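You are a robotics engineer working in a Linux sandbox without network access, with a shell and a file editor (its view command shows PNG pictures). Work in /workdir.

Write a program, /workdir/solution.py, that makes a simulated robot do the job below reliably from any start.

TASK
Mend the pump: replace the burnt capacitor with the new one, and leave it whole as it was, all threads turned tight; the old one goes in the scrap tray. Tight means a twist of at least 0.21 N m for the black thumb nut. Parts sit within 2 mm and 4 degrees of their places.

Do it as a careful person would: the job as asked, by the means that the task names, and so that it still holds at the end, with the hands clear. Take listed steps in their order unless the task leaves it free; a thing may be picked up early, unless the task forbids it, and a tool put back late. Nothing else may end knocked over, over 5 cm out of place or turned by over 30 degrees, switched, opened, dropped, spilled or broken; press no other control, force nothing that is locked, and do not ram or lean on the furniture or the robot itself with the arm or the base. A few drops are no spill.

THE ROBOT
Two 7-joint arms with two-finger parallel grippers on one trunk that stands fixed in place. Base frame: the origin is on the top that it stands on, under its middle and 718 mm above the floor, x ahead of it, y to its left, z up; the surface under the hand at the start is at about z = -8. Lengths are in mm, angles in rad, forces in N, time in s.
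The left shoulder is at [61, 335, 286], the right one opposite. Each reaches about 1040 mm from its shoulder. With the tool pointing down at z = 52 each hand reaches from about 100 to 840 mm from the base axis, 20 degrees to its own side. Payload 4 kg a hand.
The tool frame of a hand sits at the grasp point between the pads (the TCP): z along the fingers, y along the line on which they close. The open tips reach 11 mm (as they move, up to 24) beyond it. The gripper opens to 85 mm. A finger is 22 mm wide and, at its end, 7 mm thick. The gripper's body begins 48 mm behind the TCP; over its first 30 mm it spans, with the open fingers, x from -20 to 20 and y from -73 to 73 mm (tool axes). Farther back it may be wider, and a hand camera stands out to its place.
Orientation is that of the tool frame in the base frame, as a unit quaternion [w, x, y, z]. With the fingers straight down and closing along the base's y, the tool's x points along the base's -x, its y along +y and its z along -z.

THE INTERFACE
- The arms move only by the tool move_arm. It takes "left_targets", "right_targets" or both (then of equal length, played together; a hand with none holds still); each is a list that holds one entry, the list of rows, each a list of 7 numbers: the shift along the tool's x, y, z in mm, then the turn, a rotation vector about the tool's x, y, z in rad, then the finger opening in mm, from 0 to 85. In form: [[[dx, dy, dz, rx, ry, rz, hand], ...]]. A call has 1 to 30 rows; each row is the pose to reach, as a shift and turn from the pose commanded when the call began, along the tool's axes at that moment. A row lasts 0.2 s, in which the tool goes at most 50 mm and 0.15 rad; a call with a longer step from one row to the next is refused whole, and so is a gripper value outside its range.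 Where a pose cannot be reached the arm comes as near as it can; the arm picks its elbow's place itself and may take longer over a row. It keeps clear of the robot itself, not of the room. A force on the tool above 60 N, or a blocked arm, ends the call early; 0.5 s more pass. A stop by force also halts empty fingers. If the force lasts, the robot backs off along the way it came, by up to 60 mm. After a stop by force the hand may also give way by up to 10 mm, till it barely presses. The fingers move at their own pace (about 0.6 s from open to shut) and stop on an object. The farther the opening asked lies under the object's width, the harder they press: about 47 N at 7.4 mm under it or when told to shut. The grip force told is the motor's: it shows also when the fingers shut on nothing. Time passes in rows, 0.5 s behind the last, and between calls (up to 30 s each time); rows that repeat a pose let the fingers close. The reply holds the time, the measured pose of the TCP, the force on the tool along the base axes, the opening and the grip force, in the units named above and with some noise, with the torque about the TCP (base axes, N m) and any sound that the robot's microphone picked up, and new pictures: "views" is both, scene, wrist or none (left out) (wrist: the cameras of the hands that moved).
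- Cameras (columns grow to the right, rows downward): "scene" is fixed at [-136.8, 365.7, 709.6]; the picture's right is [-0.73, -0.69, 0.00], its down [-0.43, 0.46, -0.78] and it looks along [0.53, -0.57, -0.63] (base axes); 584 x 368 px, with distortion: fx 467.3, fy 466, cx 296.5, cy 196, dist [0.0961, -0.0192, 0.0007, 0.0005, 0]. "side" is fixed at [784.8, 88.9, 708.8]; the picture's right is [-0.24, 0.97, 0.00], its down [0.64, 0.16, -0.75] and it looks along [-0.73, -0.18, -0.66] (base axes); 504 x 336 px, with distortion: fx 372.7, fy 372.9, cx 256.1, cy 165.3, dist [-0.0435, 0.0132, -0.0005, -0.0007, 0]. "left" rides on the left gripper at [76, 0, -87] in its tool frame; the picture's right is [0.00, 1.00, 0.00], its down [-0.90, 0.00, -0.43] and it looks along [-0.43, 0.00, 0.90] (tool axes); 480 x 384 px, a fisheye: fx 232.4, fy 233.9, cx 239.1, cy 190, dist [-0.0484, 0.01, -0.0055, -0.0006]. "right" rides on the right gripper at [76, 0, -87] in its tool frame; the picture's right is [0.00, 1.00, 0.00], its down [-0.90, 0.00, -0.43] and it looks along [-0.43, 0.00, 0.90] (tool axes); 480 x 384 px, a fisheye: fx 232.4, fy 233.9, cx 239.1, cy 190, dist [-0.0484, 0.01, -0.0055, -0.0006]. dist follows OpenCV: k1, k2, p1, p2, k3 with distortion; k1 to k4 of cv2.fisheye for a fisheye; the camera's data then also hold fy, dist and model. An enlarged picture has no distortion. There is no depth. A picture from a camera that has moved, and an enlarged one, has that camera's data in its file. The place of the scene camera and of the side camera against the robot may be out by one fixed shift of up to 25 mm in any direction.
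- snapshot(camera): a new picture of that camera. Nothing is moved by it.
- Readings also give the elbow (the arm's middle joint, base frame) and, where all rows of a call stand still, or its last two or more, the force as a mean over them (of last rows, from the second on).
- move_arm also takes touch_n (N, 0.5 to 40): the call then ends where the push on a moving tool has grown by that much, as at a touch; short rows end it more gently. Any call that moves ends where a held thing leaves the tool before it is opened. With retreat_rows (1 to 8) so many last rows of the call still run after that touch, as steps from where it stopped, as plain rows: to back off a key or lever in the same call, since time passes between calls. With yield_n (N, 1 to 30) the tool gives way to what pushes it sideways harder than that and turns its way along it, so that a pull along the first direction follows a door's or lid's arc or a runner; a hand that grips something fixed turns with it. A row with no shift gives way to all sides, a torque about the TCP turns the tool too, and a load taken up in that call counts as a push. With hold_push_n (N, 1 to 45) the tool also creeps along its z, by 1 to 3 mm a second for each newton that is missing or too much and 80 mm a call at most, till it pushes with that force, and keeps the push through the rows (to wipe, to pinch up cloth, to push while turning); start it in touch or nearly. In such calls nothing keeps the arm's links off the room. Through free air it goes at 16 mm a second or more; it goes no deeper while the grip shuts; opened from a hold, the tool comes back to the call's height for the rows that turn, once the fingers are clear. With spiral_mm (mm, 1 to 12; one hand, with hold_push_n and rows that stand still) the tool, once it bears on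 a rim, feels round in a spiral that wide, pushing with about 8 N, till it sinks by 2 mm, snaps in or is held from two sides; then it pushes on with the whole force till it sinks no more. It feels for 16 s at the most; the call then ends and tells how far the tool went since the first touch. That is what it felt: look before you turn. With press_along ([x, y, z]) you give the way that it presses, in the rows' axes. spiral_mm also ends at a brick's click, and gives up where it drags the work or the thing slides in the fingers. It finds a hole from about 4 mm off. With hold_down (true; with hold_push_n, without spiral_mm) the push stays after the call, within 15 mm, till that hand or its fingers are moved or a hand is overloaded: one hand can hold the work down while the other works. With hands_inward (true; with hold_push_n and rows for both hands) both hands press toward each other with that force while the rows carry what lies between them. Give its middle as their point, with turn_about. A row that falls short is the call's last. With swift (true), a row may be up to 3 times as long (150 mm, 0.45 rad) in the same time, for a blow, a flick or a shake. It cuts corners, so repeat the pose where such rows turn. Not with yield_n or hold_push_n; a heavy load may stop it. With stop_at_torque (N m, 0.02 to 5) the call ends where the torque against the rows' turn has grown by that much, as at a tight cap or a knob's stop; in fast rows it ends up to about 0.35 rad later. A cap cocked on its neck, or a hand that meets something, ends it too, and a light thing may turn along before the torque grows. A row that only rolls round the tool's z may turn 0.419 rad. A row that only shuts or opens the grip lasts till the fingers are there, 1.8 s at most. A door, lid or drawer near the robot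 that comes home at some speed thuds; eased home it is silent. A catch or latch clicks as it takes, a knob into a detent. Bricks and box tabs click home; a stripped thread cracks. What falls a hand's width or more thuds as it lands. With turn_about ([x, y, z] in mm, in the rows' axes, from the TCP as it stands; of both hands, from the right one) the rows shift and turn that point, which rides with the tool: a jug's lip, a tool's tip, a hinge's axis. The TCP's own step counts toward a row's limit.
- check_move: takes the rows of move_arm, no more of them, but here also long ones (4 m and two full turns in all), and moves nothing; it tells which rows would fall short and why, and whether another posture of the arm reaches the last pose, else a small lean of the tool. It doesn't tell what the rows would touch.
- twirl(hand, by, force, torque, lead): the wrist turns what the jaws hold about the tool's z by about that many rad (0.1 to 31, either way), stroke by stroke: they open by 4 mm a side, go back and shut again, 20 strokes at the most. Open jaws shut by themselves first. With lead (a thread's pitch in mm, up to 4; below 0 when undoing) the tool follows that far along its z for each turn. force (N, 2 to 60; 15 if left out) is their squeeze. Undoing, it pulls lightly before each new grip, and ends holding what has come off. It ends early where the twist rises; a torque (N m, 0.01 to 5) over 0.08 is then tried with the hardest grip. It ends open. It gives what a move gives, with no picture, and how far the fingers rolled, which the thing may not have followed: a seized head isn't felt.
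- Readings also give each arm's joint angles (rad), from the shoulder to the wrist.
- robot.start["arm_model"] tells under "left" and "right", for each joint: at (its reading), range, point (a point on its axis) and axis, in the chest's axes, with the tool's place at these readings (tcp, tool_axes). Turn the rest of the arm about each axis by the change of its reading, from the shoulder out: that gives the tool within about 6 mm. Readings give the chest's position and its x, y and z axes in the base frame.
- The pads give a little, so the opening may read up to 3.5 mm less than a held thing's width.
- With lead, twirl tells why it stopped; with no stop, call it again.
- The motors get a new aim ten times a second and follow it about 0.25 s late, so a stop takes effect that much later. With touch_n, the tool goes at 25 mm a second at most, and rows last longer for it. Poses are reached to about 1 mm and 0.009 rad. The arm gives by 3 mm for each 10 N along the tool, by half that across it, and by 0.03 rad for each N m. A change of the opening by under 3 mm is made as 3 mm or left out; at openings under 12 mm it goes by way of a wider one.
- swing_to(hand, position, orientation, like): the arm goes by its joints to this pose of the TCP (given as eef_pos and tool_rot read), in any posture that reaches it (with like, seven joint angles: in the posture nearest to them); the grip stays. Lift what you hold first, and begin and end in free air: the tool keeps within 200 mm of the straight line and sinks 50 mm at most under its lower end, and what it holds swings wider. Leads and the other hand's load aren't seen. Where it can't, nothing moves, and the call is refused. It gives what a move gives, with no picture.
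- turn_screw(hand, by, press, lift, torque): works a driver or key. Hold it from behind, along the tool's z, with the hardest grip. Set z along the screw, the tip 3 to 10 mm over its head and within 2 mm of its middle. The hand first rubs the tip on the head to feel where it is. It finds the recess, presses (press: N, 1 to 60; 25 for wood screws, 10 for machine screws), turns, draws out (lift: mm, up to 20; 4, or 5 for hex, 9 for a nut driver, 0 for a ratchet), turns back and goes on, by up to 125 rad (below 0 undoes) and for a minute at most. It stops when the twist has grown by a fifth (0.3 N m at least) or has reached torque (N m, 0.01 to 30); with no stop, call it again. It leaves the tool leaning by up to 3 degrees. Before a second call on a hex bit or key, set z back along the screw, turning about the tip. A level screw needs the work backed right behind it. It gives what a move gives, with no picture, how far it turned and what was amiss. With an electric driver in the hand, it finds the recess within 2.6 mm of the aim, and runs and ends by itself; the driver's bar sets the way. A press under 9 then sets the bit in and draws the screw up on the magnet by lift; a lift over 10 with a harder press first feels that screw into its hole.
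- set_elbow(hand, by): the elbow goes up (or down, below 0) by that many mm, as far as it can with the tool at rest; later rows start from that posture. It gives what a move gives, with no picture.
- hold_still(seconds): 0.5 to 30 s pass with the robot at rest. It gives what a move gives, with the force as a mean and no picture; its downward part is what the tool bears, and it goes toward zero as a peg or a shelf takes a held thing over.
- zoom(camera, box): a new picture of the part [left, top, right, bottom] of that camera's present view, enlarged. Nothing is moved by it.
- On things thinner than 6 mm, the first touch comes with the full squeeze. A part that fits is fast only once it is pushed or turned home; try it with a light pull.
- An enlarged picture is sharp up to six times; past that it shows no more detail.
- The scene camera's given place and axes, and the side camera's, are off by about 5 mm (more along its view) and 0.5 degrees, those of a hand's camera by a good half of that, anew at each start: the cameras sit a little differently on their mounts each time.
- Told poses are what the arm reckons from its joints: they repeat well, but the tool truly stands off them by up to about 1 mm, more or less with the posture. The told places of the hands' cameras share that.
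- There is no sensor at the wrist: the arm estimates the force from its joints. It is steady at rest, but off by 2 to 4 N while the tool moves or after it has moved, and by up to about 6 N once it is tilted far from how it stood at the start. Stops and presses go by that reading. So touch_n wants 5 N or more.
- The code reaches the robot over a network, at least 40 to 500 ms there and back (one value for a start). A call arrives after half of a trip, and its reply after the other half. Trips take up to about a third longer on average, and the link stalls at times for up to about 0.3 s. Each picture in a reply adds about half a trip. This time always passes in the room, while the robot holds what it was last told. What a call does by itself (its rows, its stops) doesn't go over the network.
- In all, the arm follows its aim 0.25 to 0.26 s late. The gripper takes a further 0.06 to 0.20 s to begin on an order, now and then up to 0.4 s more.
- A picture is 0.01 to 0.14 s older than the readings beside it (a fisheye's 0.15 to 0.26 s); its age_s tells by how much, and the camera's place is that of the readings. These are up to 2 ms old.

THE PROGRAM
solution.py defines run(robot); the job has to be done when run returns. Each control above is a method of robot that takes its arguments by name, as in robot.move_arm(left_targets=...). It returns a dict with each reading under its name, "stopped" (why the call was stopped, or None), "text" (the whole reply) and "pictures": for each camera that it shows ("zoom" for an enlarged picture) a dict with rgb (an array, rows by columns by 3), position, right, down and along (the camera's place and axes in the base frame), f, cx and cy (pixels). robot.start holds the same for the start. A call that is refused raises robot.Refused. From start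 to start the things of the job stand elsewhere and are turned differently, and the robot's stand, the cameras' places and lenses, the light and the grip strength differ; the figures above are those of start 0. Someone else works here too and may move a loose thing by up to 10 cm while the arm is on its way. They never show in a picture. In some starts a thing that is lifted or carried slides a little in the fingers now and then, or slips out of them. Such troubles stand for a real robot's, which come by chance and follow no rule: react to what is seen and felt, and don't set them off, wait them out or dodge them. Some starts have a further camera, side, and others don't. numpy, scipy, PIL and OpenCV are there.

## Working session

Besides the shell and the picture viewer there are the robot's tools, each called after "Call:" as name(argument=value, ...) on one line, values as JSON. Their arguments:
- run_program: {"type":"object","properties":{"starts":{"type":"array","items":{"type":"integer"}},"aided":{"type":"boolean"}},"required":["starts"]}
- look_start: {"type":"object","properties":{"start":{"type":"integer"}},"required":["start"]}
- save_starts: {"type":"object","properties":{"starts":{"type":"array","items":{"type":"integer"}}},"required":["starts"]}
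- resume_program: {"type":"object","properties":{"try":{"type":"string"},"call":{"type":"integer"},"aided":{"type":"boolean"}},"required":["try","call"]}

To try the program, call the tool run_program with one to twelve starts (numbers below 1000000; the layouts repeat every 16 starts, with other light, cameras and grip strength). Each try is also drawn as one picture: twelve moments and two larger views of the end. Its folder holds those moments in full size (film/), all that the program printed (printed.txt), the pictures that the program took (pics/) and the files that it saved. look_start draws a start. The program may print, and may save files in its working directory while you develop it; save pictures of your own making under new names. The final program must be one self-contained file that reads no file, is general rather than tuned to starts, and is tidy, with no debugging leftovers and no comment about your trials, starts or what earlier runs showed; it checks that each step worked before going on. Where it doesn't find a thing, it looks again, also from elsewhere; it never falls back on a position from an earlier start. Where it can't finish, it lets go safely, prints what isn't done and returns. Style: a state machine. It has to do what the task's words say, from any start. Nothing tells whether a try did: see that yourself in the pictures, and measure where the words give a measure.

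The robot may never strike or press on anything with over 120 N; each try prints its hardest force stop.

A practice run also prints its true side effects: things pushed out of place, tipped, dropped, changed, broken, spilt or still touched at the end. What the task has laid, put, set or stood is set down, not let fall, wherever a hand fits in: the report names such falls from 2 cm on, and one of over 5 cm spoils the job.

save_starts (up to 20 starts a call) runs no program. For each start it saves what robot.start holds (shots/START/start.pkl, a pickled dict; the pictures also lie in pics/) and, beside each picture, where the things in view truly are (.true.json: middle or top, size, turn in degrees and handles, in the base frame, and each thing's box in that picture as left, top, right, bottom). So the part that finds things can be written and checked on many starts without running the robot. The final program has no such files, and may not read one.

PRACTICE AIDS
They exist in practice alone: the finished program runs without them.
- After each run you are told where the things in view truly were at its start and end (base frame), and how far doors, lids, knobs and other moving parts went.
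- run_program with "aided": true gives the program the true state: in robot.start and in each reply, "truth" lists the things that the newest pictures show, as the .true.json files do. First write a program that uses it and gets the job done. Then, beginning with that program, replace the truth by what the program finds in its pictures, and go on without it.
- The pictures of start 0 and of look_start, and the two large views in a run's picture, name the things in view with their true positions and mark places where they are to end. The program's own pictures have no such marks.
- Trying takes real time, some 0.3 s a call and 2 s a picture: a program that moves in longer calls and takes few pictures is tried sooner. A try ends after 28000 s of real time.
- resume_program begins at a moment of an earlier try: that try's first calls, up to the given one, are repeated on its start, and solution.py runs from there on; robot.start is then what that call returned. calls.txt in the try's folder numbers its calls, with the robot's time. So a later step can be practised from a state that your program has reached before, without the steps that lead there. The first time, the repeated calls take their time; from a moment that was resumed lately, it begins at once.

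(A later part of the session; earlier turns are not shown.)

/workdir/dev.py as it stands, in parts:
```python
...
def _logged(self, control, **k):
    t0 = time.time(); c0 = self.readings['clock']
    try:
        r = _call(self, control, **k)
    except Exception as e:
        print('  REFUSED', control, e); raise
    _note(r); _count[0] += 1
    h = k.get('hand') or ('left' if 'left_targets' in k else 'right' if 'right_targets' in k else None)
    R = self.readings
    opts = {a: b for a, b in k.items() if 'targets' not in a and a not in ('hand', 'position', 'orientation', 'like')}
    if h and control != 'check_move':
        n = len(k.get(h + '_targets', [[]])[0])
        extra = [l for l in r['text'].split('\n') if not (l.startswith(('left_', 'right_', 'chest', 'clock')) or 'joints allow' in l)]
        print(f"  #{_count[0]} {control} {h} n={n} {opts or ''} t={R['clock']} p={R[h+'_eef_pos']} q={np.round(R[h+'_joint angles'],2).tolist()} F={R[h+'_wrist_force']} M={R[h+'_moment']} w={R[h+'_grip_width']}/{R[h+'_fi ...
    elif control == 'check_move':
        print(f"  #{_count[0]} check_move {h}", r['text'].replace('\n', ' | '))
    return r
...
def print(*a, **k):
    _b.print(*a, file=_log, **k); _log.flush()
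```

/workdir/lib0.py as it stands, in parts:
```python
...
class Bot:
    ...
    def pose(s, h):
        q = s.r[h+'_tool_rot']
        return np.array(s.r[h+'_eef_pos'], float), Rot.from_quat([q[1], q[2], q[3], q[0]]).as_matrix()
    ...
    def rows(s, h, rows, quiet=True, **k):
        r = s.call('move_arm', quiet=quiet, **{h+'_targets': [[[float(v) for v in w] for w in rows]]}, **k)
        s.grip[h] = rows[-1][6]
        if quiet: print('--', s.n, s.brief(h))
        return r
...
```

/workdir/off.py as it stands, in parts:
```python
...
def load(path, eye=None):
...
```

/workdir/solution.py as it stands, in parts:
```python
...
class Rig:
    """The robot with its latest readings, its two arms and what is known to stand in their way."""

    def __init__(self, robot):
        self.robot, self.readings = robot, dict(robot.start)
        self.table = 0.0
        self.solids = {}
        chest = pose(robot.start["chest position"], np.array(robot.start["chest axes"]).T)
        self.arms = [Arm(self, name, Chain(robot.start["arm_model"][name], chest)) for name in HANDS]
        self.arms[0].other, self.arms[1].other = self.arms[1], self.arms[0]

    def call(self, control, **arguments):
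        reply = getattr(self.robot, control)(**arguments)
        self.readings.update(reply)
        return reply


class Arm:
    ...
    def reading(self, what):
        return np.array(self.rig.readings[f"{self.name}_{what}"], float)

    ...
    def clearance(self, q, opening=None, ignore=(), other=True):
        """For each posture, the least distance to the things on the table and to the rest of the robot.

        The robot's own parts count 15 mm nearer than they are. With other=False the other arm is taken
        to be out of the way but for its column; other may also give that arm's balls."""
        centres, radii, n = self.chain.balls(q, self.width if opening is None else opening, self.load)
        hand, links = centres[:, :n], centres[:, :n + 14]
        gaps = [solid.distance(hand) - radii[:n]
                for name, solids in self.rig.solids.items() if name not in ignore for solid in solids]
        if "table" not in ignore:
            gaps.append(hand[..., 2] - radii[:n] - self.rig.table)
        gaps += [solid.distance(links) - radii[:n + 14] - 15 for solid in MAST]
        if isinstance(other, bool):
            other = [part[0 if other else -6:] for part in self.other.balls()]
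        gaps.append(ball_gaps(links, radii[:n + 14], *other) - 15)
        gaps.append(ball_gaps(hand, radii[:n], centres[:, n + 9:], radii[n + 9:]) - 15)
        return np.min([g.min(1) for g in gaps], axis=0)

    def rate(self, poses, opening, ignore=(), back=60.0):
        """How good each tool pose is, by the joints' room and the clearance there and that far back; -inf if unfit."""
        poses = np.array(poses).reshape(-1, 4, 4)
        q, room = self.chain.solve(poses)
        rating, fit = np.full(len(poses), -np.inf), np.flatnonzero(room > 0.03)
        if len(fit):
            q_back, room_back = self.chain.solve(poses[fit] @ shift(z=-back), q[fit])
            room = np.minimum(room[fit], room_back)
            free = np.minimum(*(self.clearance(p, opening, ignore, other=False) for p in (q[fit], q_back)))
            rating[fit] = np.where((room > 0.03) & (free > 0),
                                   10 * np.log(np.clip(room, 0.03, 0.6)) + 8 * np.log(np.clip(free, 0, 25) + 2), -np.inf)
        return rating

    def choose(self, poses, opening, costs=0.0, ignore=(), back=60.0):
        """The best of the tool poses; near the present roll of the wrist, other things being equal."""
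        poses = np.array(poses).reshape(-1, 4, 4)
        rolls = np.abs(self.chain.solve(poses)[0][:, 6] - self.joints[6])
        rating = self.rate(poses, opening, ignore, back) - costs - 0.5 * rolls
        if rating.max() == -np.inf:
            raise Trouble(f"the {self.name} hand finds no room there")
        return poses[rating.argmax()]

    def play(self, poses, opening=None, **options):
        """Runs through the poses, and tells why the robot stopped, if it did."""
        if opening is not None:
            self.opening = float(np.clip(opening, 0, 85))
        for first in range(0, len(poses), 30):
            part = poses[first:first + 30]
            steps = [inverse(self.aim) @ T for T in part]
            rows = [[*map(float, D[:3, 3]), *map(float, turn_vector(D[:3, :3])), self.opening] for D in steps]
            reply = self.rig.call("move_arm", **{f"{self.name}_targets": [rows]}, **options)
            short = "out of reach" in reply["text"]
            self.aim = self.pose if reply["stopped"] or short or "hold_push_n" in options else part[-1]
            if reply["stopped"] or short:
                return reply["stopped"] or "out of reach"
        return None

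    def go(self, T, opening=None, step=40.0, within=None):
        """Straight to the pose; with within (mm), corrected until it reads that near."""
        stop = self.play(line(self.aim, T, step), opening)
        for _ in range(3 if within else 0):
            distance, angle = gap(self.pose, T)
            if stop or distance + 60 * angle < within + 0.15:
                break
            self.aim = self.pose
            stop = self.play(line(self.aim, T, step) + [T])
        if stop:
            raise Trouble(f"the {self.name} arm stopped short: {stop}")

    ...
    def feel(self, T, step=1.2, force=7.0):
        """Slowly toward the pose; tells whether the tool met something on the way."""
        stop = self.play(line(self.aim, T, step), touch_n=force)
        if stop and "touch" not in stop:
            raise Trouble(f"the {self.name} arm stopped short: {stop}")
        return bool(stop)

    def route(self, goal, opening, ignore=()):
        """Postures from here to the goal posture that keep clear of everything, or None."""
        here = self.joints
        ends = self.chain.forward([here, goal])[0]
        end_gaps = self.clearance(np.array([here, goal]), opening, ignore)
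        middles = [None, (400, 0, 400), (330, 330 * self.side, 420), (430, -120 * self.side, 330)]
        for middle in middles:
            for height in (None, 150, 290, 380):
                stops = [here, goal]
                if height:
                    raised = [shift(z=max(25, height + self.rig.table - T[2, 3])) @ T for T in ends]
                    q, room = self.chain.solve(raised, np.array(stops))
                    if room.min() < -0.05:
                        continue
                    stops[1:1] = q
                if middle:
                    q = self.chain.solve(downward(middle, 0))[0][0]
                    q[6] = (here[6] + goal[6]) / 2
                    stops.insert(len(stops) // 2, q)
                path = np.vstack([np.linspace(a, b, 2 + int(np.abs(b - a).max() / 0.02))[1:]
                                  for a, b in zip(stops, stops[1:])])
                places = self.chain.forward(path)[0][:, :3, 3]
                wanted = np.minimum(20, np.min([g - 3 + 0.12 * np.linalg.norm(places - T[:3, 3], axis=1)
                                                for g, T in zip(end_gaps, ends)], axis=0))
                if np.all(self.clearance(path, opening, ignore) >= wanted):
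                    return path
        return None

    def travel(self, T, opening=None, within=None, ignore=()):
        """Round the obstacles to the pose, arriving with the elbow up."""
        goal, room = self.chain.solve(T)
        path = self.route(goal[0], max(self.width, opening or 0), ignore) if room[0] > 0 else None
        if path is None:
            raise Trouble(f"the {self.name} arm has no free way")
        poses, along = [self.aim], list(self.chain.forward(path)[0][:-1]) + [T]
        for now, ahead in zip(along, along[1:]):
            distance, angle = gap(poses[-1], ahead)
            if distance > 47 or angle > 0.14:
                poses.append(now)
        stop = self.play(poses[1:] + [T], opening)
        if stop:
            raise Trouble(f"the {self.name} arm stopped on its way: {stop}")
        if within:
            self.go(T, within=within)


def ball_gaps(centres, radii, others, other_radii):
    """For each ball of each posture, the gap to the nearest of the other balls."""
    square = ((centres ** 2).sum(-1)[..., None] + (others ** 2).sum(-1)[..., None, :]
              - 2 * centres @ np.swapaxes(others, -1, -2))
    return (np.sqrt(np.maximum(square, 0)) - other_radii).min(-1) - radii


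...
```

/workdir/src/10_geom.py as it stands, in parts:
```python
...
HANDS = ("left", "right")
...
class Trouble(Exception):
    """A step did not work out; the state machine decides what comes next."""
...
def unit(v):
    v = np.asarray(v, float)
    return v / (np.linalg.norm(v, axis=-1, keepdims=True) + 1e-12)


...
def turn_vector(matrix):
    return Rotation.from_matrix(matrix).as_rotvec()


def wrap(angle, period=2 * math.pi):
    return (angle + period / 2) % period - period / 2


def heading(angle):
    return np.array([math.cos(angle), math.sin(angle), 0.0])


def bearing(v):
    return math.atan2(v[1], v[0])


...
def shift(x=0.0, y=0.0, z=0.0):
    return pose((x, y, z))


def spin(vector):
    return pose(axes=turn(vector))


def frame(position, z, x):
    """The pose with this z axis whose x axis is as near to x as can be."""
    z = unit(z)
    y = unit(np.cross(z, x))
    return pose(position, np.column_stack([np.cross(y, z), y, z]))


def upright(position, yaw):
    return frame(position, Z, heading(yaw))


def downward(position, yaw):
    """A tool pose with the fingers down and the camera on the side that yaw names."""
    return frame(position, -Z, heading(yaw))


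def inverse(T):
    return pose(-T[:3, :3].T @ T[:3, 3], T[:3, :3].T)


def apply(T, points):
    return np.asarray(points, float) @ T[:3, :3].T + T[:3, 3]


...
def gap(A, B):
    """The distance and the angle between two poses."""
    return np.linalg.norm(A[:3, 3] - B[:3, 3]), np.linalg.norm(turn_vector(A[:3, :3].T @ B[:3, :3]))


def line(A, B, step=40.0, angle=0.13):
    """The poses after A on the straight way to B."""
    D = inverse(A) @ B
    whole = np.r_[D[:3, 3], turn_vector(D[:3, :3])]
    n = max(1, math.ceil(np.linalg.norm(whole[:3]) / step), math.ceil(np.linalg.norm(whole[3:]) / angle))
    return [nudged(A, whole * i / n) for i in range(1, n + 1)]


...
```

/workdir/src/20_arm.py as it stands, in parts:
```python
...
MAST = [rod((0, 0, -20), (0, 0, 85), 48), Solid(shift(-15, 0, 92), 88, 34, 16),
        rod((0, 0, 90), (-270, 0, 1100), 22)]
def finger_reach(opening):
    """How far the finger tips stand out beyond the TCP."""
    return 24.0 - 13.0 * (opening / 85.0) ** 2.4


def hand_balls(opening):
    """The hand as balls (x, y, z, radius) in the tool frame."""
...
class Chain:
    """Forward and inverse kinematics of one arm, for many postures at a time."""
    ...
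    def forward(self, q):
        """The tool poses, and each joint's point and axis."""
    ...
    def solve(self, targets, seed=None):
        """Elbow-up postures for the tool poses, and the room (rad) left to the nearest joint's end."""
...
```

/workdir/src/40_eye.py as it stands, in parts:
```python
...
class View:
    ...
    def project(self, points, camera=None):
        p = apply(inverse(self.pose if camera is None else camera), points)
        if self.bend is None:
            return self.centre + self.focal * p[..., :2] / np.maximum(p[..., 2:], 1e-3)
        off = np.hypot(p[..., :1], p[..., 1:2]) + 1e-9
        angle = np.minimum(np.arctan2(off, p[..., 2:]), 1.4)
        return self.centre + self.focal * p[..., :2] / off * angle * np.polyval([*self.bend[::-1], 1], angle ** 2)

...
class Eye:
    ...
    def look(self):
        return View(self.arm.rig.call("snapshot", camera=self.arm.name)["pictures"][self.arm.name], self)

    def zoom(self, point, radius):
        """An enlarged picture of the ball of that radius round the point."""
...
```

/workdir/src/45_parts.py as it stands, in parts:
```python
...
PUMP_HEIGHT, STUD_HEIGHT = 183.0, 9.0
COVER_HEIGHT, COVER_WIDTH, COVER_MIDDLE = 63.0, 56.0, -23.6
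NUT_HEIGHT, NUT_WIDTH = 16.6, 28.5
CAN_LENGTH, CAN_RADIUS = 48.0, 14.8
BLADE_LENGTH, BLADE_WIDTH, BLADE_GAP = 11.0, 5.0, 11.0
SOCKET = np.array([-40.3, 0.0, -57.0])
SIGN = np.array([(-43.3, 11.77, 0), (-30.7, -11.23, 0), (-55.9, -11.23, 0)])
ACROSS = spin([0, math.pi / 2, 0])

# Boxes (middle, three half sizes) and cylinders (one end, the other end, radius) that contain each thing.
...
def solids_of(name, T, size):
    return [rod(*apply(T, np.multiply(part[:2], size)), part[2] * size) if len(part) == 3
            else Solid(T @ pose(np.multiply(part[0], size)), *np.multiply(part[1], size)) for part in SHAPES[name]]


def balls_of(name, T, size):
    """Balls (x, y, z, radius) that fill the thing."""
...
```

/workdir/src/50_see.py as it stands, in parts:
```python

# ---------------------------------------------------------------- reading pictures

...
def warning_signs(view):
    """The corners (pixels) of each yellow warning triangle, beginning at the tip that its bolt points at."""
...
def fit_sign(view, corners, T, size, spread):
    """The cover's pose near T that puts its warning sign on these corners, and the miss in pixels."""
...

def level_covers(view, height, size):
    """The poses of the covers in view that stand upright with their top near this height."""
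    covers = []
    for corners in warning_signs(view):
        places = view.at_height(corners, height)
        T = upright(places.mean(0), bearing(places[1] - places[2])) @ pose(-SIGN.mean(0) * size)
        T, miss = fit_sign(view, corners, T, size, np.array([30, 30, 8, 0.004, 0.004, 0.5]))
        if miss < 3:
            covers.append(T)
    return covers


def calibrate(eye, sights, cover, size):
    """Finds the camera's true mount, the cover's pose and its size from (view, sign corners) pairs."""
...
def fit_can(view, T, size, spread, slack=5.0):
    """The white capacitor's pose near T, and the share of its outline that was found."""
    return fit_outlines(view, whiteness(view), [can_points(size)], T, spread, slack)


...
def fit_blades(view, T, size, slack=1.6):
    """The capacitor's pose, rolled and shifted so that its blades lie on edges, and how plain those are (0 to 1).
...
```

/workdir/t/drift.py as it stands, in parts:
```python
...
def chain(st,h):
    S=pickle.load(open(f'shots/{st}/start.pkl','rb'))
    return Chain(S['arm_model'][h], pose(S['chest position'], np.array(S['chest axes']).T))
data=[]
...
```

```bash
cd /workdir && python - <<'E'
p='src/45_parts.py'; s=open(p).read()
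s=s.replace("CAN_LENGTH, CAN_RADIUS = 48.0, 14.8","CAN_LENGTH, CAN_RADIUS = 49.0, 14.8").replace("= 11.0, 5.0, 11.0","= 10.2, 5.8, 11.4").replace("0.0, -57.0])","0.0, -57.8])")
s=s.replace("ACROSS = spin([0, math.pi / 2, 0])\n","")
open(p,'w').write(s)
E
cat > src/30_motion.py <<'E'


# ---------------------------------------------------------------- moving

class Rig:
    """The robot with its latest readings, its two arms and what is known to stand in their way."""

    def __init__(self, robot):
        self.robot, self.readings = robot, dict(robot.start)
        self.table = 0.0
        self.solids = {}
        chest = pose(robot.start["chest position"], np.array(robot.start["chest axes"]).T)
        self.arms = [Arm(self, name, Chain(robot.start["arm_model"][name], chest)) for name in HANDS]
        self.arms[0].other, self.arms[1].other = self.arms[1], self.arms[0]

    def call(self, control, **arguments):
        try:
            reply = getattr(self.robot, control)(**arguments)
        except self.robot.Refused as refusal:
            raise Trouble(f"{control} was refused: {refusal}") from None
        self.readings.update(reply)
        return reply

    def distance(self, points, ignore=()):
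        """From each point to the nearest thing on the table."""
        return np.min([np.full(np.shape(points)[:-1], 1e3)]
                      + [solid.distance(points) for name, solids in self.solids.items() if name not in ignore
                         for solid in solids], axis=0)


class Arm:
    def __init__(self, rig, name, chain):
        self.rig, self.name, self.chain, self.other = rig, name, chain, None
        self.side = 1 if name == "left" else -1
        self.opening = min(85.0, self.width)
        self.holds, self.grasp, self.held_width, self.load = None, None, 0.0, ()
        self.aim = self.pose
        self.eye = Eye(self, rig.readings["pictures"][name])

    def reading(self, what):
        return np.array(self.rig.readings[f"{self.name}_{what}"], float)

    @property
    def pose(self):
        return pose(self.reading("eef_pos"), Rotation.from_quat(np.roll(self.reading("tool_rot"), -1)).as_matrix())

    @property
    def joints(self):
        return self.reading("joint angles")

    @property
    def width(self):
        return float(self.reading("grip_width"))

    @property
    def squeezes(self):
        return self.reading("finger_force") > 5 and self.width > 8

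    @property
    def posture(self):
        """The elbow-up posture for the present pose."""
        q, room = self.chain.solve(self.pose)
        q[0, 6] = self.joints[6] + wrap(q[0, 6] - self.joints[6])
        return q[0] if room[0] > -1 else self.joints

    def balls(self):
        centres, radii, _ = self.chain.balls(self.joints, self.width, self.load)
        return centres[0], radii

    def clearance(self, q, opening, ignore=(), other=True):
        """For each posture, the least distance to the things on the table and to the rest of the robot.

        The robot's own parts count 12 mm nearer than they are. With other=False the other arm is taken
        to be out of the way but for its column."""
        centres, radii, n = self.chain.balls(q, opening, self.load)
        hand, links, link_radii = centres[:, :n], centres[:, :n + 14], radii[:n + 14]
        sway = np.r_[np.zeros(n), np.linspace(0, 60, 6)]
        gaps = [self.rig.distance(centres[:, :n + 6], ignore) - radii[:n + 6] - sway,
                ball_gaps(links, link_radii, *(part[0 if other else -6:] for part in self.other.balls())) - 12,
                ball_gaps(hand, radii[:n], centres[:, n + 9:], radii[n + 9:]) - 12]
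        gaps += [solid.distance(links) - link_radii - 12 for solid in MAST]
        above = hand[..., 2] - radii[:n] - self.rig.table
        gaps.append(np.where((above > -1) & (radii[:n] < 16), 1e3, above) if "table" in ignore else above)
        return np.min([g.min(1) for g in gaps], axis=0)

    def rate(self, poses, opening, ignore=(), back=60.0):
        """How good each tool pose is, by the joints' room and the clearance there and that far back; -inf if unfit."""
        poses = np.reshape(poses, (-1, 4, 4))
        q, room = self.chain.solve(poses)
        rating, fit = np.full(len(poses), -np.inf), np.flatnonzero(room > 0.03)
        if len(fit):
            q_back, room_back = self.chain.solve(poses[fit] @ shift(z=-back), q[fit])
            room = np.minimum(room[fit], room_back)
            free = np.minimum(*(self.clearance(p, opening, ignore, other=False) for p in (q[fit], q_back)))
            rating[fit] = np.where((room > 0.03) & (free > 0), 0, -np.inf) + 10 * np.log(np.clip(room / 0.5, 0.01, 1))
            rating[fit] += 8 * np.log(np.clip((free + 2) / 27, 0.01, 1)) - 0.5 * np.abs(q[fit, 6] - self.joints[6])
        return rating

    def choose(self, poses, opening, costs=0.0, ignore=(), back=60.0):
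        """The best of the tool poses."""
        rating = self.rate(poses, opening, ignore, back) - costs
        if rating.max() == -np.inf:
            raise Trouble(f"the {self.name} hand finds no room there")
        return poses[rating.argmax()]

    def act(self, control, **arguments):
        """One of the robot's own manoeuvres."""
        reply = self.rig.call(control, hand=self.name, **arguments)
        self.aim = self.pose
        return reply

    def play(self, poses, opening=None, **options):
        """Runs through the poses, and tells why the robot stopped, if it did."""
        if opening is not None:
            self.opening = float(np.clip(opening, 0, 85))
        for first in range(0, len(poses), 30):
            part = poses[first:first + 30]
            moves = [inverse(self.aim) @ T for T in part]
            rows = [[*map(float, D[:3, 3]), *map(float, turn_vector(D[:3, :3])), self.opening] for D in moves]
            reply = self.rig.call("move_arm", **{f"{self.name}_targets": [rows]}, **options)
            stop = reply["stopped"] or ("out of reach" if "out of reach" in reply["text"] else None)
            self.aim = self.pose if stop or "hold_push_n" in options else part[-1]
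            if self.holds and not (self.squeezes and self.width > self.held_width - 4):
                raise Trouble(f"the {self.holds} slipped out of the {self.name} hand")
            if stop:
                return stop
        return None

    def go(self, T, opening=None, step=40.0, within=None):
        """Straight to the pose; with within (mm), corrected until it reads that near."""
        stop = self.play(line(self.aim, T, step), opening)
        for _ in range(3 if within else 0):
            distance, angle = gap(self.pose, T)
            if stop or distance + 40 * angle < within + 0.15:
                break
            stop = self.play([self.aim @ inverse(self.pose) @ T] * 2)
        if stop:
            raise Trouble(f"the {self.name} arm stopped short: {stop}")

    def advance(self, distance, step=40.0):
        self.go(self.aim @ shift(z=distance), step=step)

    def grip(self, opening):
        self.play([self.aim], opening)

    def feel(self, T, step=1.2, force=7.0):
        """Slowly toward the pose; tells whether the tool met something on the way."""
        stop = self.play(line(self.aim, T @ inverse(self.pose) @ self.aim, step), touch_n=force)
        if stop and "touch" not in stop:
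            raise Trouble(f"the {self.name} arm stopped short: {stop}")
        return bool(stop)

    def lift_elbow(self):
        """Left to itself, the elbow swings out and down as the hand rolls."""
        elbows = self.chain.forward([self.posture, self.joints])[1][:, 3, 2]
        if elbows[0] - elbows[1] > 12:
            self.act("set_elbow", by=float(elbows[0] - elbows[1] + 5))

    def route(self, goal, opening, ignore=()):
        """Postures from here to the goal posture that keep clear of everything, or None."""
        here = self.posture
        ends = self.chain.forward([here, goal])[0]
        end_gaps = self.clearance(np.array([here, goal]), opening, ignore)
        for middle in (None, (330, 100 * self.side, 420), (330, 400 * self.side, 420), (430, -120 * self.side, 400)):
            for height in (None, 150, 220, 300, 380):
                stops = [here, goal]
                if height:
                    raised = [shift(z=max(25, height + self.rig.table - T[2, 3])) @ T for T in ends]
                    q, room = self.chain.solve(raised, np.array(stops))
                    if room.min() < -0.5:
                        continue
                    stops[1:1] = q
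                if middle:
                    q = self.chain.solve(downward(middle, 0))[0][0]
                    q[6] = (here[6] + goal[6]) / 2
                    stops.insert(len(stops) // 2, q)
                path = np.vstack([np.linspace(a, b, 2 + int(np.abs(b - a).max() / 0.02))[1:]
                                  for a, b in zip(stops, stops[1:])])
                places = self.chain.forward(path)[0][:, :3, 3]
                wanted = np.minimum(20, np.min([g - 3 + 0.12 * np.linalg.norm(places - T[:3, 3], axis=1)
                                                for g, T in zip(end_gaps, ends)], axis=0))
                if np.all(self.clearance(path, opening, ignore) >= wanted):
                    return path
        return None

    def travel(self, T, opening=None, within=None, ignore=()):
        """Round the obstacles to the pose, with the elbow up."""
        goal, room = self.chain.solve(T)
        path = self.route(goal[0], max(self.width, opening or 0), ignore) if room[0] > 0 else None
        if path is None:
            raise Trouble(f"the {self.name} arm has no free way")
        poses, along = [self.aim], list(self.chain.forward(path)[0][:-1]) + [T]
        for now, ahead in zip(along, along[1:]):
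            distance, angle = gap(poses[-1], ahead)
            if distance > 44 or angle > 0.135:
                poses.append(now)
        for leg in np.array_split(poses[1:] + [T], 1 + len(poses) // 16):
            stop = self.play([T for goal in leg[:1] for T in line(self.aim, goal, 49, 0.148)] + list(leg[1:]), opening)
            if stop:
                raise Trouble(f"the {self.name} arm stopped on its way: {stop}")
            self.lift_elbow()
        if within:
            self.go(T, within=within)


def ball_gaps(centres, radii, others, other_radii):
    """For each ball of each posture, the gap to the nearest of the other balls."""
    square = ((centres ** 2).sum(-1)[..., None] + (others ** 2).sum(-1)[..., None, :]
              - 2 * centres @ np.swapaxes(others, -1, -2))
    return (np.sqrt(np.maximum(square, 0)) - other_radii).min(-1) - radii
E
cat > src/70_bench.py <<'E'


# ---------------------------------------------------------------- finding, taking and putting things

ROLLS = np.arange(12) * math.pi / 6
ON_TABLE = np.array([8, 8, 1, 1e-4, 1e-4, 0.1])


class Bench:
    """Knows where the things are, and how the hands look at them, take them and put them down."""

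    def __init__(self, robot):
        self.rig = Rig(robot)
        self.main, self.helper = self.rig.arms
        self.size = 1.0
        self.places = {}
        self.footprints = [np.r_[arm.chain.shoulder[:2]] for arm in self.rig.arms] + [np.zeros(2)]

    def note(self, name, T):
        self.places[name] = T
        self.rig.solids[name] = solids_of(name, T, self.size)

    def hold(self, arm, name, grasp):
        arm.holds, arm.grasp, arm.held_width = name, grasp, arm.width
        arm.load = balls_of(name, grasp, self.size)
        self.rig.solids.pop(name, None)

    def take(self, arm, name, width, squeeze=85.0):
        """Shuts the hand on the thing, which has to be about that wide."""
        arm.grip(width - squeeze)
        if not (arm.squeezes and abs(arm.width - width) < 4.5):
            raise Trouble(f"the {arm.name} hand has no proper hold of the {name}")
        self.hold(arm, name, inverse(arm.pose) @ self.places[name])

    def let_go(self, arm, spread=12.0):
        """Opens the hand and notes where its load stays."""
        self.note(arm.holds, arm.pose @ arm.grasp)
        arm.holds, arm.load = None, ()
        arm.grip(arm.width + spread)

    def rest(self, arm):
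        """Takes the arm out of the other's way."""
        rests = [downward([300, 520 * arm.side, 450], yaw) for yaw in ROLLS]
        if np.linalg.norm(arm.pose[:3, 3] - rests[0][:3, 3]) > 30:
            arm.travel(arm.choose(rests, 85))

    def stances(self, point, heights, side=None):
        """Tool poses from which the camera sees the point (best from that side), and what each costs."""
        poses, costs = [], []
        for yaw in ROLLS if side is None else bearing(side) + np.array([0, 0.4, -0.4, 0.8, -0.8]):
            for lean in (0 * X, 0.35 * X, -0.35 * X, 0.35 * Y, -0.35 * Y, 0.7 * X, -0.7 * X, 0.7 * Y, -0.7 * Y):
                for height in heights:
                    poses.append(downward(point, yaw) @ spin(lean) @ shift(z=-height))
                    costs.append(20 * np.linalg.norm(lean) + 0.08 * (height - heights[0]))
        poses = np.array(poses)
        sights = (poses @ self.main.eye.mount)[:, :3, 3] - point
        if side is not None:
            costs = costs + 60 * np.abs(unit(sights) @ side - 0.55)
        marks = point + sights[:, None] * np.linspace(0.25, 1, 10)[:, None]
        free = np.min([self.rig.distance(marks, ("new", "old", "nut"))] + [s.distance(marks) for s in MAST], axis=(0, 2))
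        return poses, costs + 2 * np.clip(15 - free, 0, 30)

    def face(self, arm, point, heights=(70, 130, 200), side=None):
        poses, costs = self.stances(point, heights, side)
        self.rest(arm.other)
        arm.travel(arm.choose(poses, 85, costs, back=0), None if arm.holds else 85)

    def free_spots(self, near):
        """Places on the table, between things that are known to stand on it, and what each costs."""
        spots = near[:2] + np.mgrid[-330:331:30, -330:331:30].reshape(2, -1).T
        hull = cv2.convexHull(np.float32(self.footprints))
        spots = np.array([(x, y, self.rig.table) for x, y in spots if cv2.pointPolygonTest(hull, (x, y), True) > 30])
        room = self.rig.distance(spots + 15 * Z)
        return spots, 0.05 * np.linalg.norm(spots - near, axis=1) + 0.3 * np.clip(90 - room, 0, None)

    def lower(self, arm, T, ignore=()):
        """Sets the load down where the tool pose T puts it, and lets go once it stands."""
        arm.travel(shift(z=45) @ T)
        if arm.feel(shift(z=6) @ T, 5, 9) and arm.feel(shift(z=6) @ T, 5, 9):
            raise Trouble(f"something is in the way of the {arm.holds}")
        if not arm.feel(shift(z=-9) @ T):
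            raise Trouble(f"the {arm.holds} finds nothing to stand on")
        self.let_go(arm)
        arm.go(shift(z=50) @ arm.aim)

    def park(self, arm, depth):
        """Stands the load, whose foot lies that far under its origin, on a free spot near the pump."""
        spots, costs = self.free_spots(self.places["pump"][:3, 3])
        poses = [upright(spot + depth * Z, yaw) @ inverse(arm.grasp) for spot in spots for yaw in ROLLS[::2]]
        self.lower(arm, arm.choose(poses, 85, np.repeat(costs, 6), ("table",)))
E
cat > src/80_job.py <<'E'


# ---------------------------------------------------------------- the job

NUT_GRIP, COVER_GRIP, CAN_GRIP = 13.5, 28.0, 18.0     # how far the finger tips reach down each thing
TIGHT = 0.3                                           # N m


class Job(Bench):
    def from_above(self, T, top, grip, width, rolls):
        """Tool poses that take a thing by its top, which is a point in its own frame."""
        T = T @ pose(np.multiply(top, self.size)) @ shift(z=finger_reach(width * self.size) - grip * self.size)
        return [T @ downward((0, 0, 0), roll) for roll in rolls]

    def nut_grasps(self, T):
        return self.from_above(T, NUT_HEIGHT * Z, NUT_GRIP, NUT_WIDTH, ROLLS)

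    def cover_grasps(self, T):
        return self.from_above(T, COVER_MIDDLE * X, COVER_GRIP, COVER_WIDTH, (math.pi, 0))

    def can_grasps(self, T):
        return self.from_above(T, CAN_LENGTH * Z, CAN_GRIP, 2 * CAN_RADIUS, (math.pi, 0))

    @property
    def socket(self):
        return self.places["pump"] @ pose(SOCKET * self.size)

    def note_pump(self, T, *parts):
        for name in ("pump", "stud") + parts:
            self.note(name, T)

    def reach(self, arm, T, opening, ignore=(), back=50.0):
        """The open hand goes to the pose; it feels its way over the last stretch."""
        arm.travel(T @ shift(z=-back), opening, within=0.4, ignore=ignore)
        if arm.feel(T, 5, 10) and arm.feel(T, 5, 10):
            raise Trouble(f"the {arm.name} hand met something on its way in")

    # -- states

    def measure(self):
        """Each hand looks at the warning sign from all round, to learn its camera's place and the pump's."""
        def ease(arm):
            return (arm.rate(self.can_grasps(self.socket), 40, self.rig.solids).max()
                    + arm.rate(self.nut_grasps(self.places["tray"] @ shift(z=40)), 40, self.rig.solids).max().clip(-100))

        self.helper, self.main = sorted(self.rig.arms, key=ease)
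        for arm in (self.helper, self.main):
            self.rest(arm.other)
            cover = self.places["pump"]
            sign = apply(cover, SIGN.mean(0) * self.size)
            base = downward(sign, 0)
            base = base @ spin(-arm.chain.solve(shift(z=60) @ base)[0][0, 6] * ROLL_SENSE * Z)
            order = -1 if arm.joints[6] > 0 else 1
            sights = []
            for roll, height, lean in ((-2.4, 60, 0 * X), (-1.6, 75, 0.4 * Y), (-0.8, 60, 0 * X), (-0.5, 75, -0.4 * X),
                                       (0.3, 75, 0.4 * X), (0.8, 60, 0 * X), (1.6, 160, 0 * X), (2.4, 60, 0 * X))[::order]:
                poses = [base @ spin(roll * ROLL_SENSE * Z) @ spin(lean) @ shift(z=-height - more) for more in (0, 50, 100)]
                try:
                    arm.travel(arm.choose(poses, 85, np.array([0, 10, 20]), back=0), 85)
                except Trouble:
                    continue
                view = arm.eye.zoom(sign, 45)
                seen = warning_signs(view)
                if seen:
                    sights.append((view, min(seen, key=lambda c: np.linalg.norm(c.mean(0) - view.project(sign)))))
            if len(sights) >= 5:
                cover, size, miss = calibrate(arm.eye, sights, cover, self.size)
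                print("calibration", arm.name, len(sights), arm.eye.correction * [1, 1, 1, 100, 100, 100], cover[:3, 3], size, miss)
                if miss < 1.5:
                    self.size, self.rig.table = size, cover[2, 3] - PUMP_HEIGHT * size
                    self.note_pump(cover, "cover", "nut")
                    continue
            arm.eye.correction = np.zeros(6)
            if arm is self.main:
                raise Trouble("the warning sign was not seen well enough")

    def see_cover(self, arm, name="cover"):
        """The pose of the standing cover, from where the hand is."""
        T = self.places["cover"]
        view = arm.eye.zoom(apply(T, SIGN.mean(0) * self.size), 45)
        covers = level_covers(view, T[2, 3], self.size, 1.0)
        if not covers:
            raise Trouble("the cover is not where it was")
        print("cover seen", (inverse(T) @ covers[0])[:3, 3], np.degrees(gap(T, covers[0])[1]))
        return covers[0]

    def unscrew(self):
        arm = self.main
        T = arm.choose(self.nut_grasps(self.places["nut"]), 45, ignore=("nut", "cover", "stud"))
        arm.travel(T @ shift(z=-50), 45)
        self.note_pump(self.see_cover(arm), "cover", "nut")
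        self.reach(arm, arm.choose(self.nut_grasps(self.places["nut"]), 45, ignore=("nut", "cover", "stud")), 45)
        for _ in range(8):
            arm.act("twirl", by=-25.0, force=25.0, lead=-1.0, torque=0.7)
            arm.opening = 0.0 if arm.squeezes else arm.width
            if arm.squeezes:
                break
        else:
            raise Trouble("the nut does not come off")
        self.hold(arm, "nut", inverse(self.nut_grasps(np.eye(4))[0]))
        arm.advance(-25)
        arm.eye.zoom(apply(arm.pose @ arm.grasp, 8 * Z), 30)

    def park_nut(self):
        self.park(self.main, 0.0)
        self.main.eye.zoom(self.places["nut"][:3, 3], 35)
        self.main.eye.look()

    def take_cover(self):
        arm, ignore = self.main, ("cover", "stud", "old", "new")
        T = arm.choose(self.cover_grasps(self.places["cover"]), 75, np.array([0, 3]), ignore)
        arm.travel(T @ shift(z=-70), 75)
        self.note("cover", self.see_cover(arm))
        self.reach(arm, arm.choose(self.cover_grasps(self.places["cover"]), 75, np.array([0, 3]), ignore), 75)
        self.take(arm, "cover", COVER_WIDTH * self.size, 5.0)

    def lift_cover(self):
        arm = self.main
        self.take_cover()
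        self.note_pump(self.places["cover"])
        self.note("old", self.socket)
        arm.advance(-12, 3)
        arm.advance(-(COVER_HEIGHT + STUD_HEIGHT) * self.size - 4, 12)

    def park_cover(self):
        self.park(self.main, COVER_HEIGHT * self.size)

    def pull_old(self):
        arm, ignore = self.main, ("old", "stud")
        T = arm.choose(self.can_grasps(self.socket), 44, np.array([0, 3]), ignore)
        arm.travel(T @ shift(z=-55), 44)
        arm.eye.zoom(apply(self.places["pump"], np.array([COVER_MIDDLE, 0, -58]) * self.size), 60)
        self.reach(arm, T, 44)
        self.take(arm, "old", 2 * CAN_RADIUS * self.size)
        arm.advance(-24, 2)
        arm.advance(-65, 12)
        arm.eye.zoom(apply(self.places["pump"], np.array([COVER_MIDDLE, 0, -58]) * self.size), 60)

    def scrap_old(self):
        arm = self.main
        self.face(arm, self.places["tray"][:3, 3], (150, 220))
        arm.eye.look()
        floor = self.places["tray"] @ shift(z=3 + BLADE_LENGTH * self.size)
        poses = [floor @ spin(yaw * Z) @ inverse(arm.grasp) for yaw in np.arange(16) * math.pi / 8]
        self.lower(arm, arm.choose(poses, 45, np.tile([6, 3, 0, 3], 4), ("tray", "table")))

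    def cross_grasps(self, can, relay):
        """Tool poses that take a lying capacitor, what each costs and how wide it is there.

        For the other hand to take it over, it is held near its blades, with the camera on their side."""
        axis, radius, length = can[:3, 2], CAN_RADIUS * self.size, CAN_LENGTH * self.size
        down = np.cross(axis, np.cross(axis, Z))
        ways = [(12, -axis, lean) for lean in (0, 0.2, 0.45, 0.7)]
        if relay:
            ways = [(place, end * axis, lean) for place in (12, 24, 36) for end in (1, -1)
                    for lean in (0, 0.3, -0.3, 0.6, -0.6, 0.8, -0.8)]
        poses, costs = [], []
        for place, camera_side, lean in ways:
            for side in (0, -0.2, 0.2, -0.35, 0.35):
                for depth in (11, 8, 5, 3):
                    T = frame(apply(can, place * self.size * Z), down, camera_side) @ spin(side * X) @ spin(-lean * Y)
                    poses.append(T @ shift(z=depth - finger_reach(2 * radius)))
                    costs.append(10 * abs(lean - 0.1) + 20 * abs(side) + 0.8 * (11 - depth))
        poses, costs = np.array(poses), np.array(costs)
        tips = [(x, y, finger_reach(2 * radius)) for x in (-11, 11) for y in (-radius - 13, radius + 13)]
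        keep = np.array([apply(T, tips)[:, 2].min() for T in poses]) > self.rig.table + 2
        return poses[keep], costs[keep]

    def see_can(self, arm, can, spread, slack=5.0):
        view = arm.eye.zoom(apply(can, 18 * Z), 45)
        seen, found = fit_can(view, can, self.size, spread, slack)
        rolled, blades = fit_blades(view, seen, self.size)
        print("can seen", arm.name, (inverse(can) @ seen)[:3, 3], (inverse(seen) @ rolled)[:3, 3], round(found, 2), round(blades, 2),
              np.degrees(turn_vector((inverse(can) @ rolled)[:3, :3])))
        return seen, found, rolled, blades

    def study_new(self, arm):
        """Looks at the lying capacitor from both ends, to learn just where it lies and which end has the blades."""
        can = self.places["new"]
        lying = [1, 6, 6, 0.25, 0.15, 1e-4]
        for _ in range(2):
            can = frame(can[:3, 3], can[:3, 2], Z)
            self.face(arm, apply(can, 10 * Z), side=-can[:3, 2])
            can, found, _, blades = self.see_can(arm, can, lying, 9)
            if found > 0.45 and blades > 0.33:
                return self.note("new", frame(can[:3, 3], can[:3, 2], Z))
            can = can @ shift(z=CAN_LENGTH * self.size) @ spin(math.pi * X)
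        raise Trouble("the new capacitor is not where it was")

    def pick_new(self):
        poses, costs = self.stances(self.places["new"][:3, 3], (70, 130, 200))
        arm = max(self.rig.arms, key=lambda arm: (arm.rate(poses, 85) - costs).max() + 10 * (arm is self.helper))
        self.study_new(arm)
        width, ignore = 2 * CAN_RADIUS * self.size, ("new", "table")
        poses, costs = self.cross_grasps(self.places["new"], False)
        direct = (self.helper.rate(poses, width + 14, ignore) - costs).max() > -35
        if direct:
            arm = self.helper
        else:
            poses, costs = self.cross_grasps(self.places["new"], True)
            arm = max(self.rig.arms, key=lambda arm: (arm.rate(poses, width + 14, ignore) - costs).max())
        self.rest(arm.other)
        T = arm.choose(poses, width + 14, costs, ignore)
        arm.travel(T @ shift(z=-60), width + 14)
        can, found, _, _ = self.see_can(arm, self.places["new"], [1, 3, 3, 0.05, 0.05, 1e-4])
        if found < 0.35:
            raise Trouble("the new capacitor is not where it was")
        T = pose((can - self.places["new"])[:3, 3] * [1, 1, 0]) @ T
        self.note("new", can)
        self.reach(arm, T, width + 14, back=45)
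        self.take(arm, "new", width)
        arm.advance(-60, 15)
        return None if direct else "relay_new"

    def meeting(self):
        """The poses of the helper and of the main hand for passing the capacitor."""
        giver, taker = self.helper, self.main
        cans, takes, costs = [], [], []
        for x in (240, 320, 400):
            for y in (-160, 0, 160):
                for z in (160, 240, 320):
                    for azimuth in (1.1, 1.57, 2.0):
                        for lean in (0.7, 1.0):
                            axis = math.sin(lean) * heading(azimuth * taker.side) + math.cos(lean) * Z
                            for roll in (0, 0.4, -0.4):
                                hand = frame((0, 0, 0), giver.grasp[:3, 2], -Z)
                                cans.append(frame((x, y, z), axis, Z) @ spin(roll * Z) @ inverse(hand) @ pose(axes=giver.grasp[:3, :3]))
                                costs.append(0.06 * z + 5 * abs(roll))
        gives = np.array(cans) @ inverse(giver.grasp)
        takes = np.array([self.can_grasps(can) for can in cans])
        rating = taker.rate(takes, 50, back=90).reshape(-1, 2) + (giver.rate(gives, 50, back=80) - costs)[:, None]
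        hand, other = hand_balls(30), hand_balls(50)
        for k in (0, 1):
            between = inverse(gives[0]) @ takes[0, k]
            free = ball_gaps(apply(between, other[:, :3]), other[:, 3], hand[:, :3], hand[:, 3])[other[:, 3] > 10].min()
            rating[:, k] += min(free, 25)
            print("between", k, free)
        i, k = np.unravel_index(rating.argmax(), rating.shape)
        print("meeting", rating.max(), cans[i][:3, 3], cans[i][:3, 2])
        if rating[i, k] == -np.inf:
            raise Trouble("the hands find no place to meet")
        return gives[i], k

    def read_blades(self, looker, holder):
        """Puts the holder's grasp of the capacitor right by what the looker's camera sees of the blades."""
        can, found, rolled, blades = self.see_can(looker, holder.pose @ holder.grasp, [2.5, 2.5, 3, 0.05, 0.05, 1e-4], 7)
        if blades < 0.33:
            raise Trouble("the capacitor's blades are not to be seen")
        holder.grasp = inverse(holder.pose) @ pose(can[:3, 3], rolled[:3, :3])

    def hand_over(self):
        giver, taker = self.helper, self.main
        self.read_blades(giver, giver)
        give, k = self.meeting()
        giver.travel(give)
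        self.read_blades(giver, giver)
        can = giver.pose @ giver.grasp
        taker.travel(self.can_grasps(can)[k] @ shift(z=-85), 50)
        taker.eye.look()
        giver.eye.look()
        taker.go(self.can_grasps(can)[k] @ shift(z=-35), within=0.5)
        can, found, _, _ = self.see_can(taker, can, [3, 3, 2, 0.03, 0.03, 1e-4], 7)
        self.places["new"] = can
        taker.go(self.can_grasps(can)[k] @ shift(z=-28), within=0.5)
        if taker.feel(self.can_grasps(can)[k], 4, 10):
            raise Trouble("the hands met")
        self.take(taker, "new", 2 * CAN_RADIUS * self.size)
        giver.holds, giver.load = None, ()
        giver.grip(55)
        giver.advance(-45)
        giver.go(giver.aim @ shift(x=35))
        print("grasp", taker.grasp[:3])
        self.read_blades(giver, taker)
        print("grasp", taker.grasp[:3])
        can, found, _, _ = self.see_can(taker, taker.pose @ taker.grasp, [1.5, 1, 1.5, 0.02, 0.03, 1e-4], 3)
        taker.grasp = inverse(taker.pose) @ can
        print("grasp", taker.grasp[:3])
        giver.advance(-50)
        self.rest(giver)

    def plug_in(self):
        arm = self.main
        poses = [self.socket @ spin(roll * Z) @ inverse(arm.grasp) for roll in (0, math.pi)]
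        T = arm.choose(poses, 40, np.array([3 * (T[:3, 0] @ self.socket[:3, 0]) for T in poses]), ("stud", "pump"))
        arm.travel(shift(z=90) @ T, within=0.5)
        arm.eye.zoom(apply(self.places["pump"], np.array([COVER_MIDDLE, 0, -58]) * self.size), 60)
        self.see_can(arm, arm.pose @ arm.grasp, [1.5, 1, 1.5, 0.02, 0.03, 1e-4], 3)
        arm.go(shift(z=BLADE_LENGTH * self.size + 5) @ T, step=20, within=0.2)
        arm.eye.zoom(self.socket[:3, 3] + 25 * Z, 45)
        touched = arm.feel(shift(z=-3) @ T, 0.8)
        print("PLUG touch", touched, (inverse(T) @ arm.pose)[:3, 3])
        if arm.pose[2, 3] - T[2, 3] > BLADE_LENGTH * self.size - 2.5:
            print(arm.play([arm.aim] * 5, hold_push_n=30.0, spiral_mm=3.0))
        else:
            print(arm.play([arm.aim] * 10, hold_push_n=35.0))
        print("PLUG pushed", (inverse(T) @ arm.pose)[:3, 3])
        self.let_go(arm)
        print("PLUG open", (inverse(T) @ arm.pose)[:3, 3])
        arm.advance(-55)
        arm.eye.zoom(self.socket[:3, 3] + 25 * Z, 60)

    def fit_cover(self):
        arm = self.main
        self.take_cover()
        arm.advance(-30, 10)
        lift = (COVER_HEIGHT + STUD_HEIGHT) * self.size
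        T = self.places["pump"] @ inverse(arm.grasp)
        arm.travel(shift(z=lift + 20) @ T, within=0.5)
        view = arm.eye.zoom(apply(arm.pose @ arm.grasp, COVER_MIDDLE * X), 50)
        cover, miss = fit_sign(view, warning_signs(view)[0], arm.pose @ arm.grasp, self.size, np.array([3, 1, 3, 0.005, 0.03, 0.01]))
        print("COVER in hand", (inverse(arm.pose @ arm.grasp) @ cover)[:3], miss)
        arm.grasp = inverse(arm.pose) @ cover
        T = self.places["pump"] @ inverse(arm.grasp)
        arm.go(shift(z=lift + 5) @ T, within=0.3)
        print("COVER", arm.feel(shift(z=16) @ T, 5, 9))
        arm.go(shift(z=16) @ T, within=0.2)
        touched = arm.feel(shift(z=-4) @ T, 1.0)
        print("COVER touch", touched, (inverse(T) @ arm.pose)[:3, 3])
        self.let_go(arm)
        arm.advance(-70)
        self.places["cover"] = self.places["pump"]
        self.note_pump(self.see_cover(arm), "cover")

    def screw_on(self):
        arm = self.main
        T = arm.choose(self.nut_grasps(self.places["nut"]), 50, ignore=("nut", "table"))
        arm.travel(T @ shift(z=-60), 50)
        arm.eye.zoom(self.places["nut"][:3, 3], 35)
        self.reach(arm, T, 50)
        self.take(arm, "nut", NUT_WIDTH * self.size)
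        arm.advance(-50, 15)
        poses = [self.places["pump"] @ spin(roll * Z) @ inverse(arm.grasp) for roll in ROLLS]
        T = arm.choose(poses, 45, ignore=("stud", "cover"))
        arm.travel(shift(z=45) @ T)
        arm.eye.zoom(apply(arm.pose @ arm.grasp, 8 * Z), 30)
        arm.go(shift(z=STUD_HEIGHT * self.size + 5) @ T, within=0.2)
        print("NUT touch", arm.feel(T, 0.8, 6), (inverse(T) @ arm.pose)[:3, 3])
        arm.holds, arm.load = None, ()
        for _ in range(8):
            reply = arm.act("twirl", by=25.0, force=25.0, lead=1.0, torque=TIGHT)
            arm.opening = arm.width
            print("NUT", reply["stopped"], (inverse(T) @ arm.pose)[:3, 3])
            if reply["stopped"]:
                break
        arm.grip(50)
        arm.advance(-60)
        arm.eye.zoom(self.places["pump"][:3, 3], 45)
E
python - <<'E'
p='/workdir/src/50_see.py'; s=open(p).read()
s=s.replace("def level_covers(view, height, size):","def level_covers(view, height, size, doubt):").replace("np.array([30, 30, 8, 0.004","np.array([30, 30, doubt, 0.004")
open(p,'w').write(s)
E
python - <<'E'
import sys; sys.path.insert(0,'/workdir')
from off import *
S=pickle.load(open('shots/0/start.pkl','rb'))
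for h in HANDS:
    c=Chain(S['arm_model'][h], pose(S['chest position'], np.array(S['chest axes']).T))
    T=downward([300,0,250],0); print(c.solve([T,T@spin(0.3*Z)])[0], c.range.T)
E
```

```text
[[ 0.94  0.29  0.    1.7   0.    1.15 -0.94]
 [ 0.94  0.29  0.    1.7   0.    1.15 -0.64]] [[-3.05 -2.2  -3.05  0.03 -3.05 -2.04 -3.05]
 [ 3.05  2.2   3.05  2.53  3.05  2.04  3.05]]
[[ 0.94  0.29  0.    1.7   0.    1.15 -0.94]
 [ 0.94  0.29  0.    1.7   0.    1.15 -1.24]] [[-3.05 -2.2  -3.05  0.03 -3.05 -2.04 -3.05]
 [ 3.05  2.2   3.05  2.53  3.05  2.04  3.05]]
```

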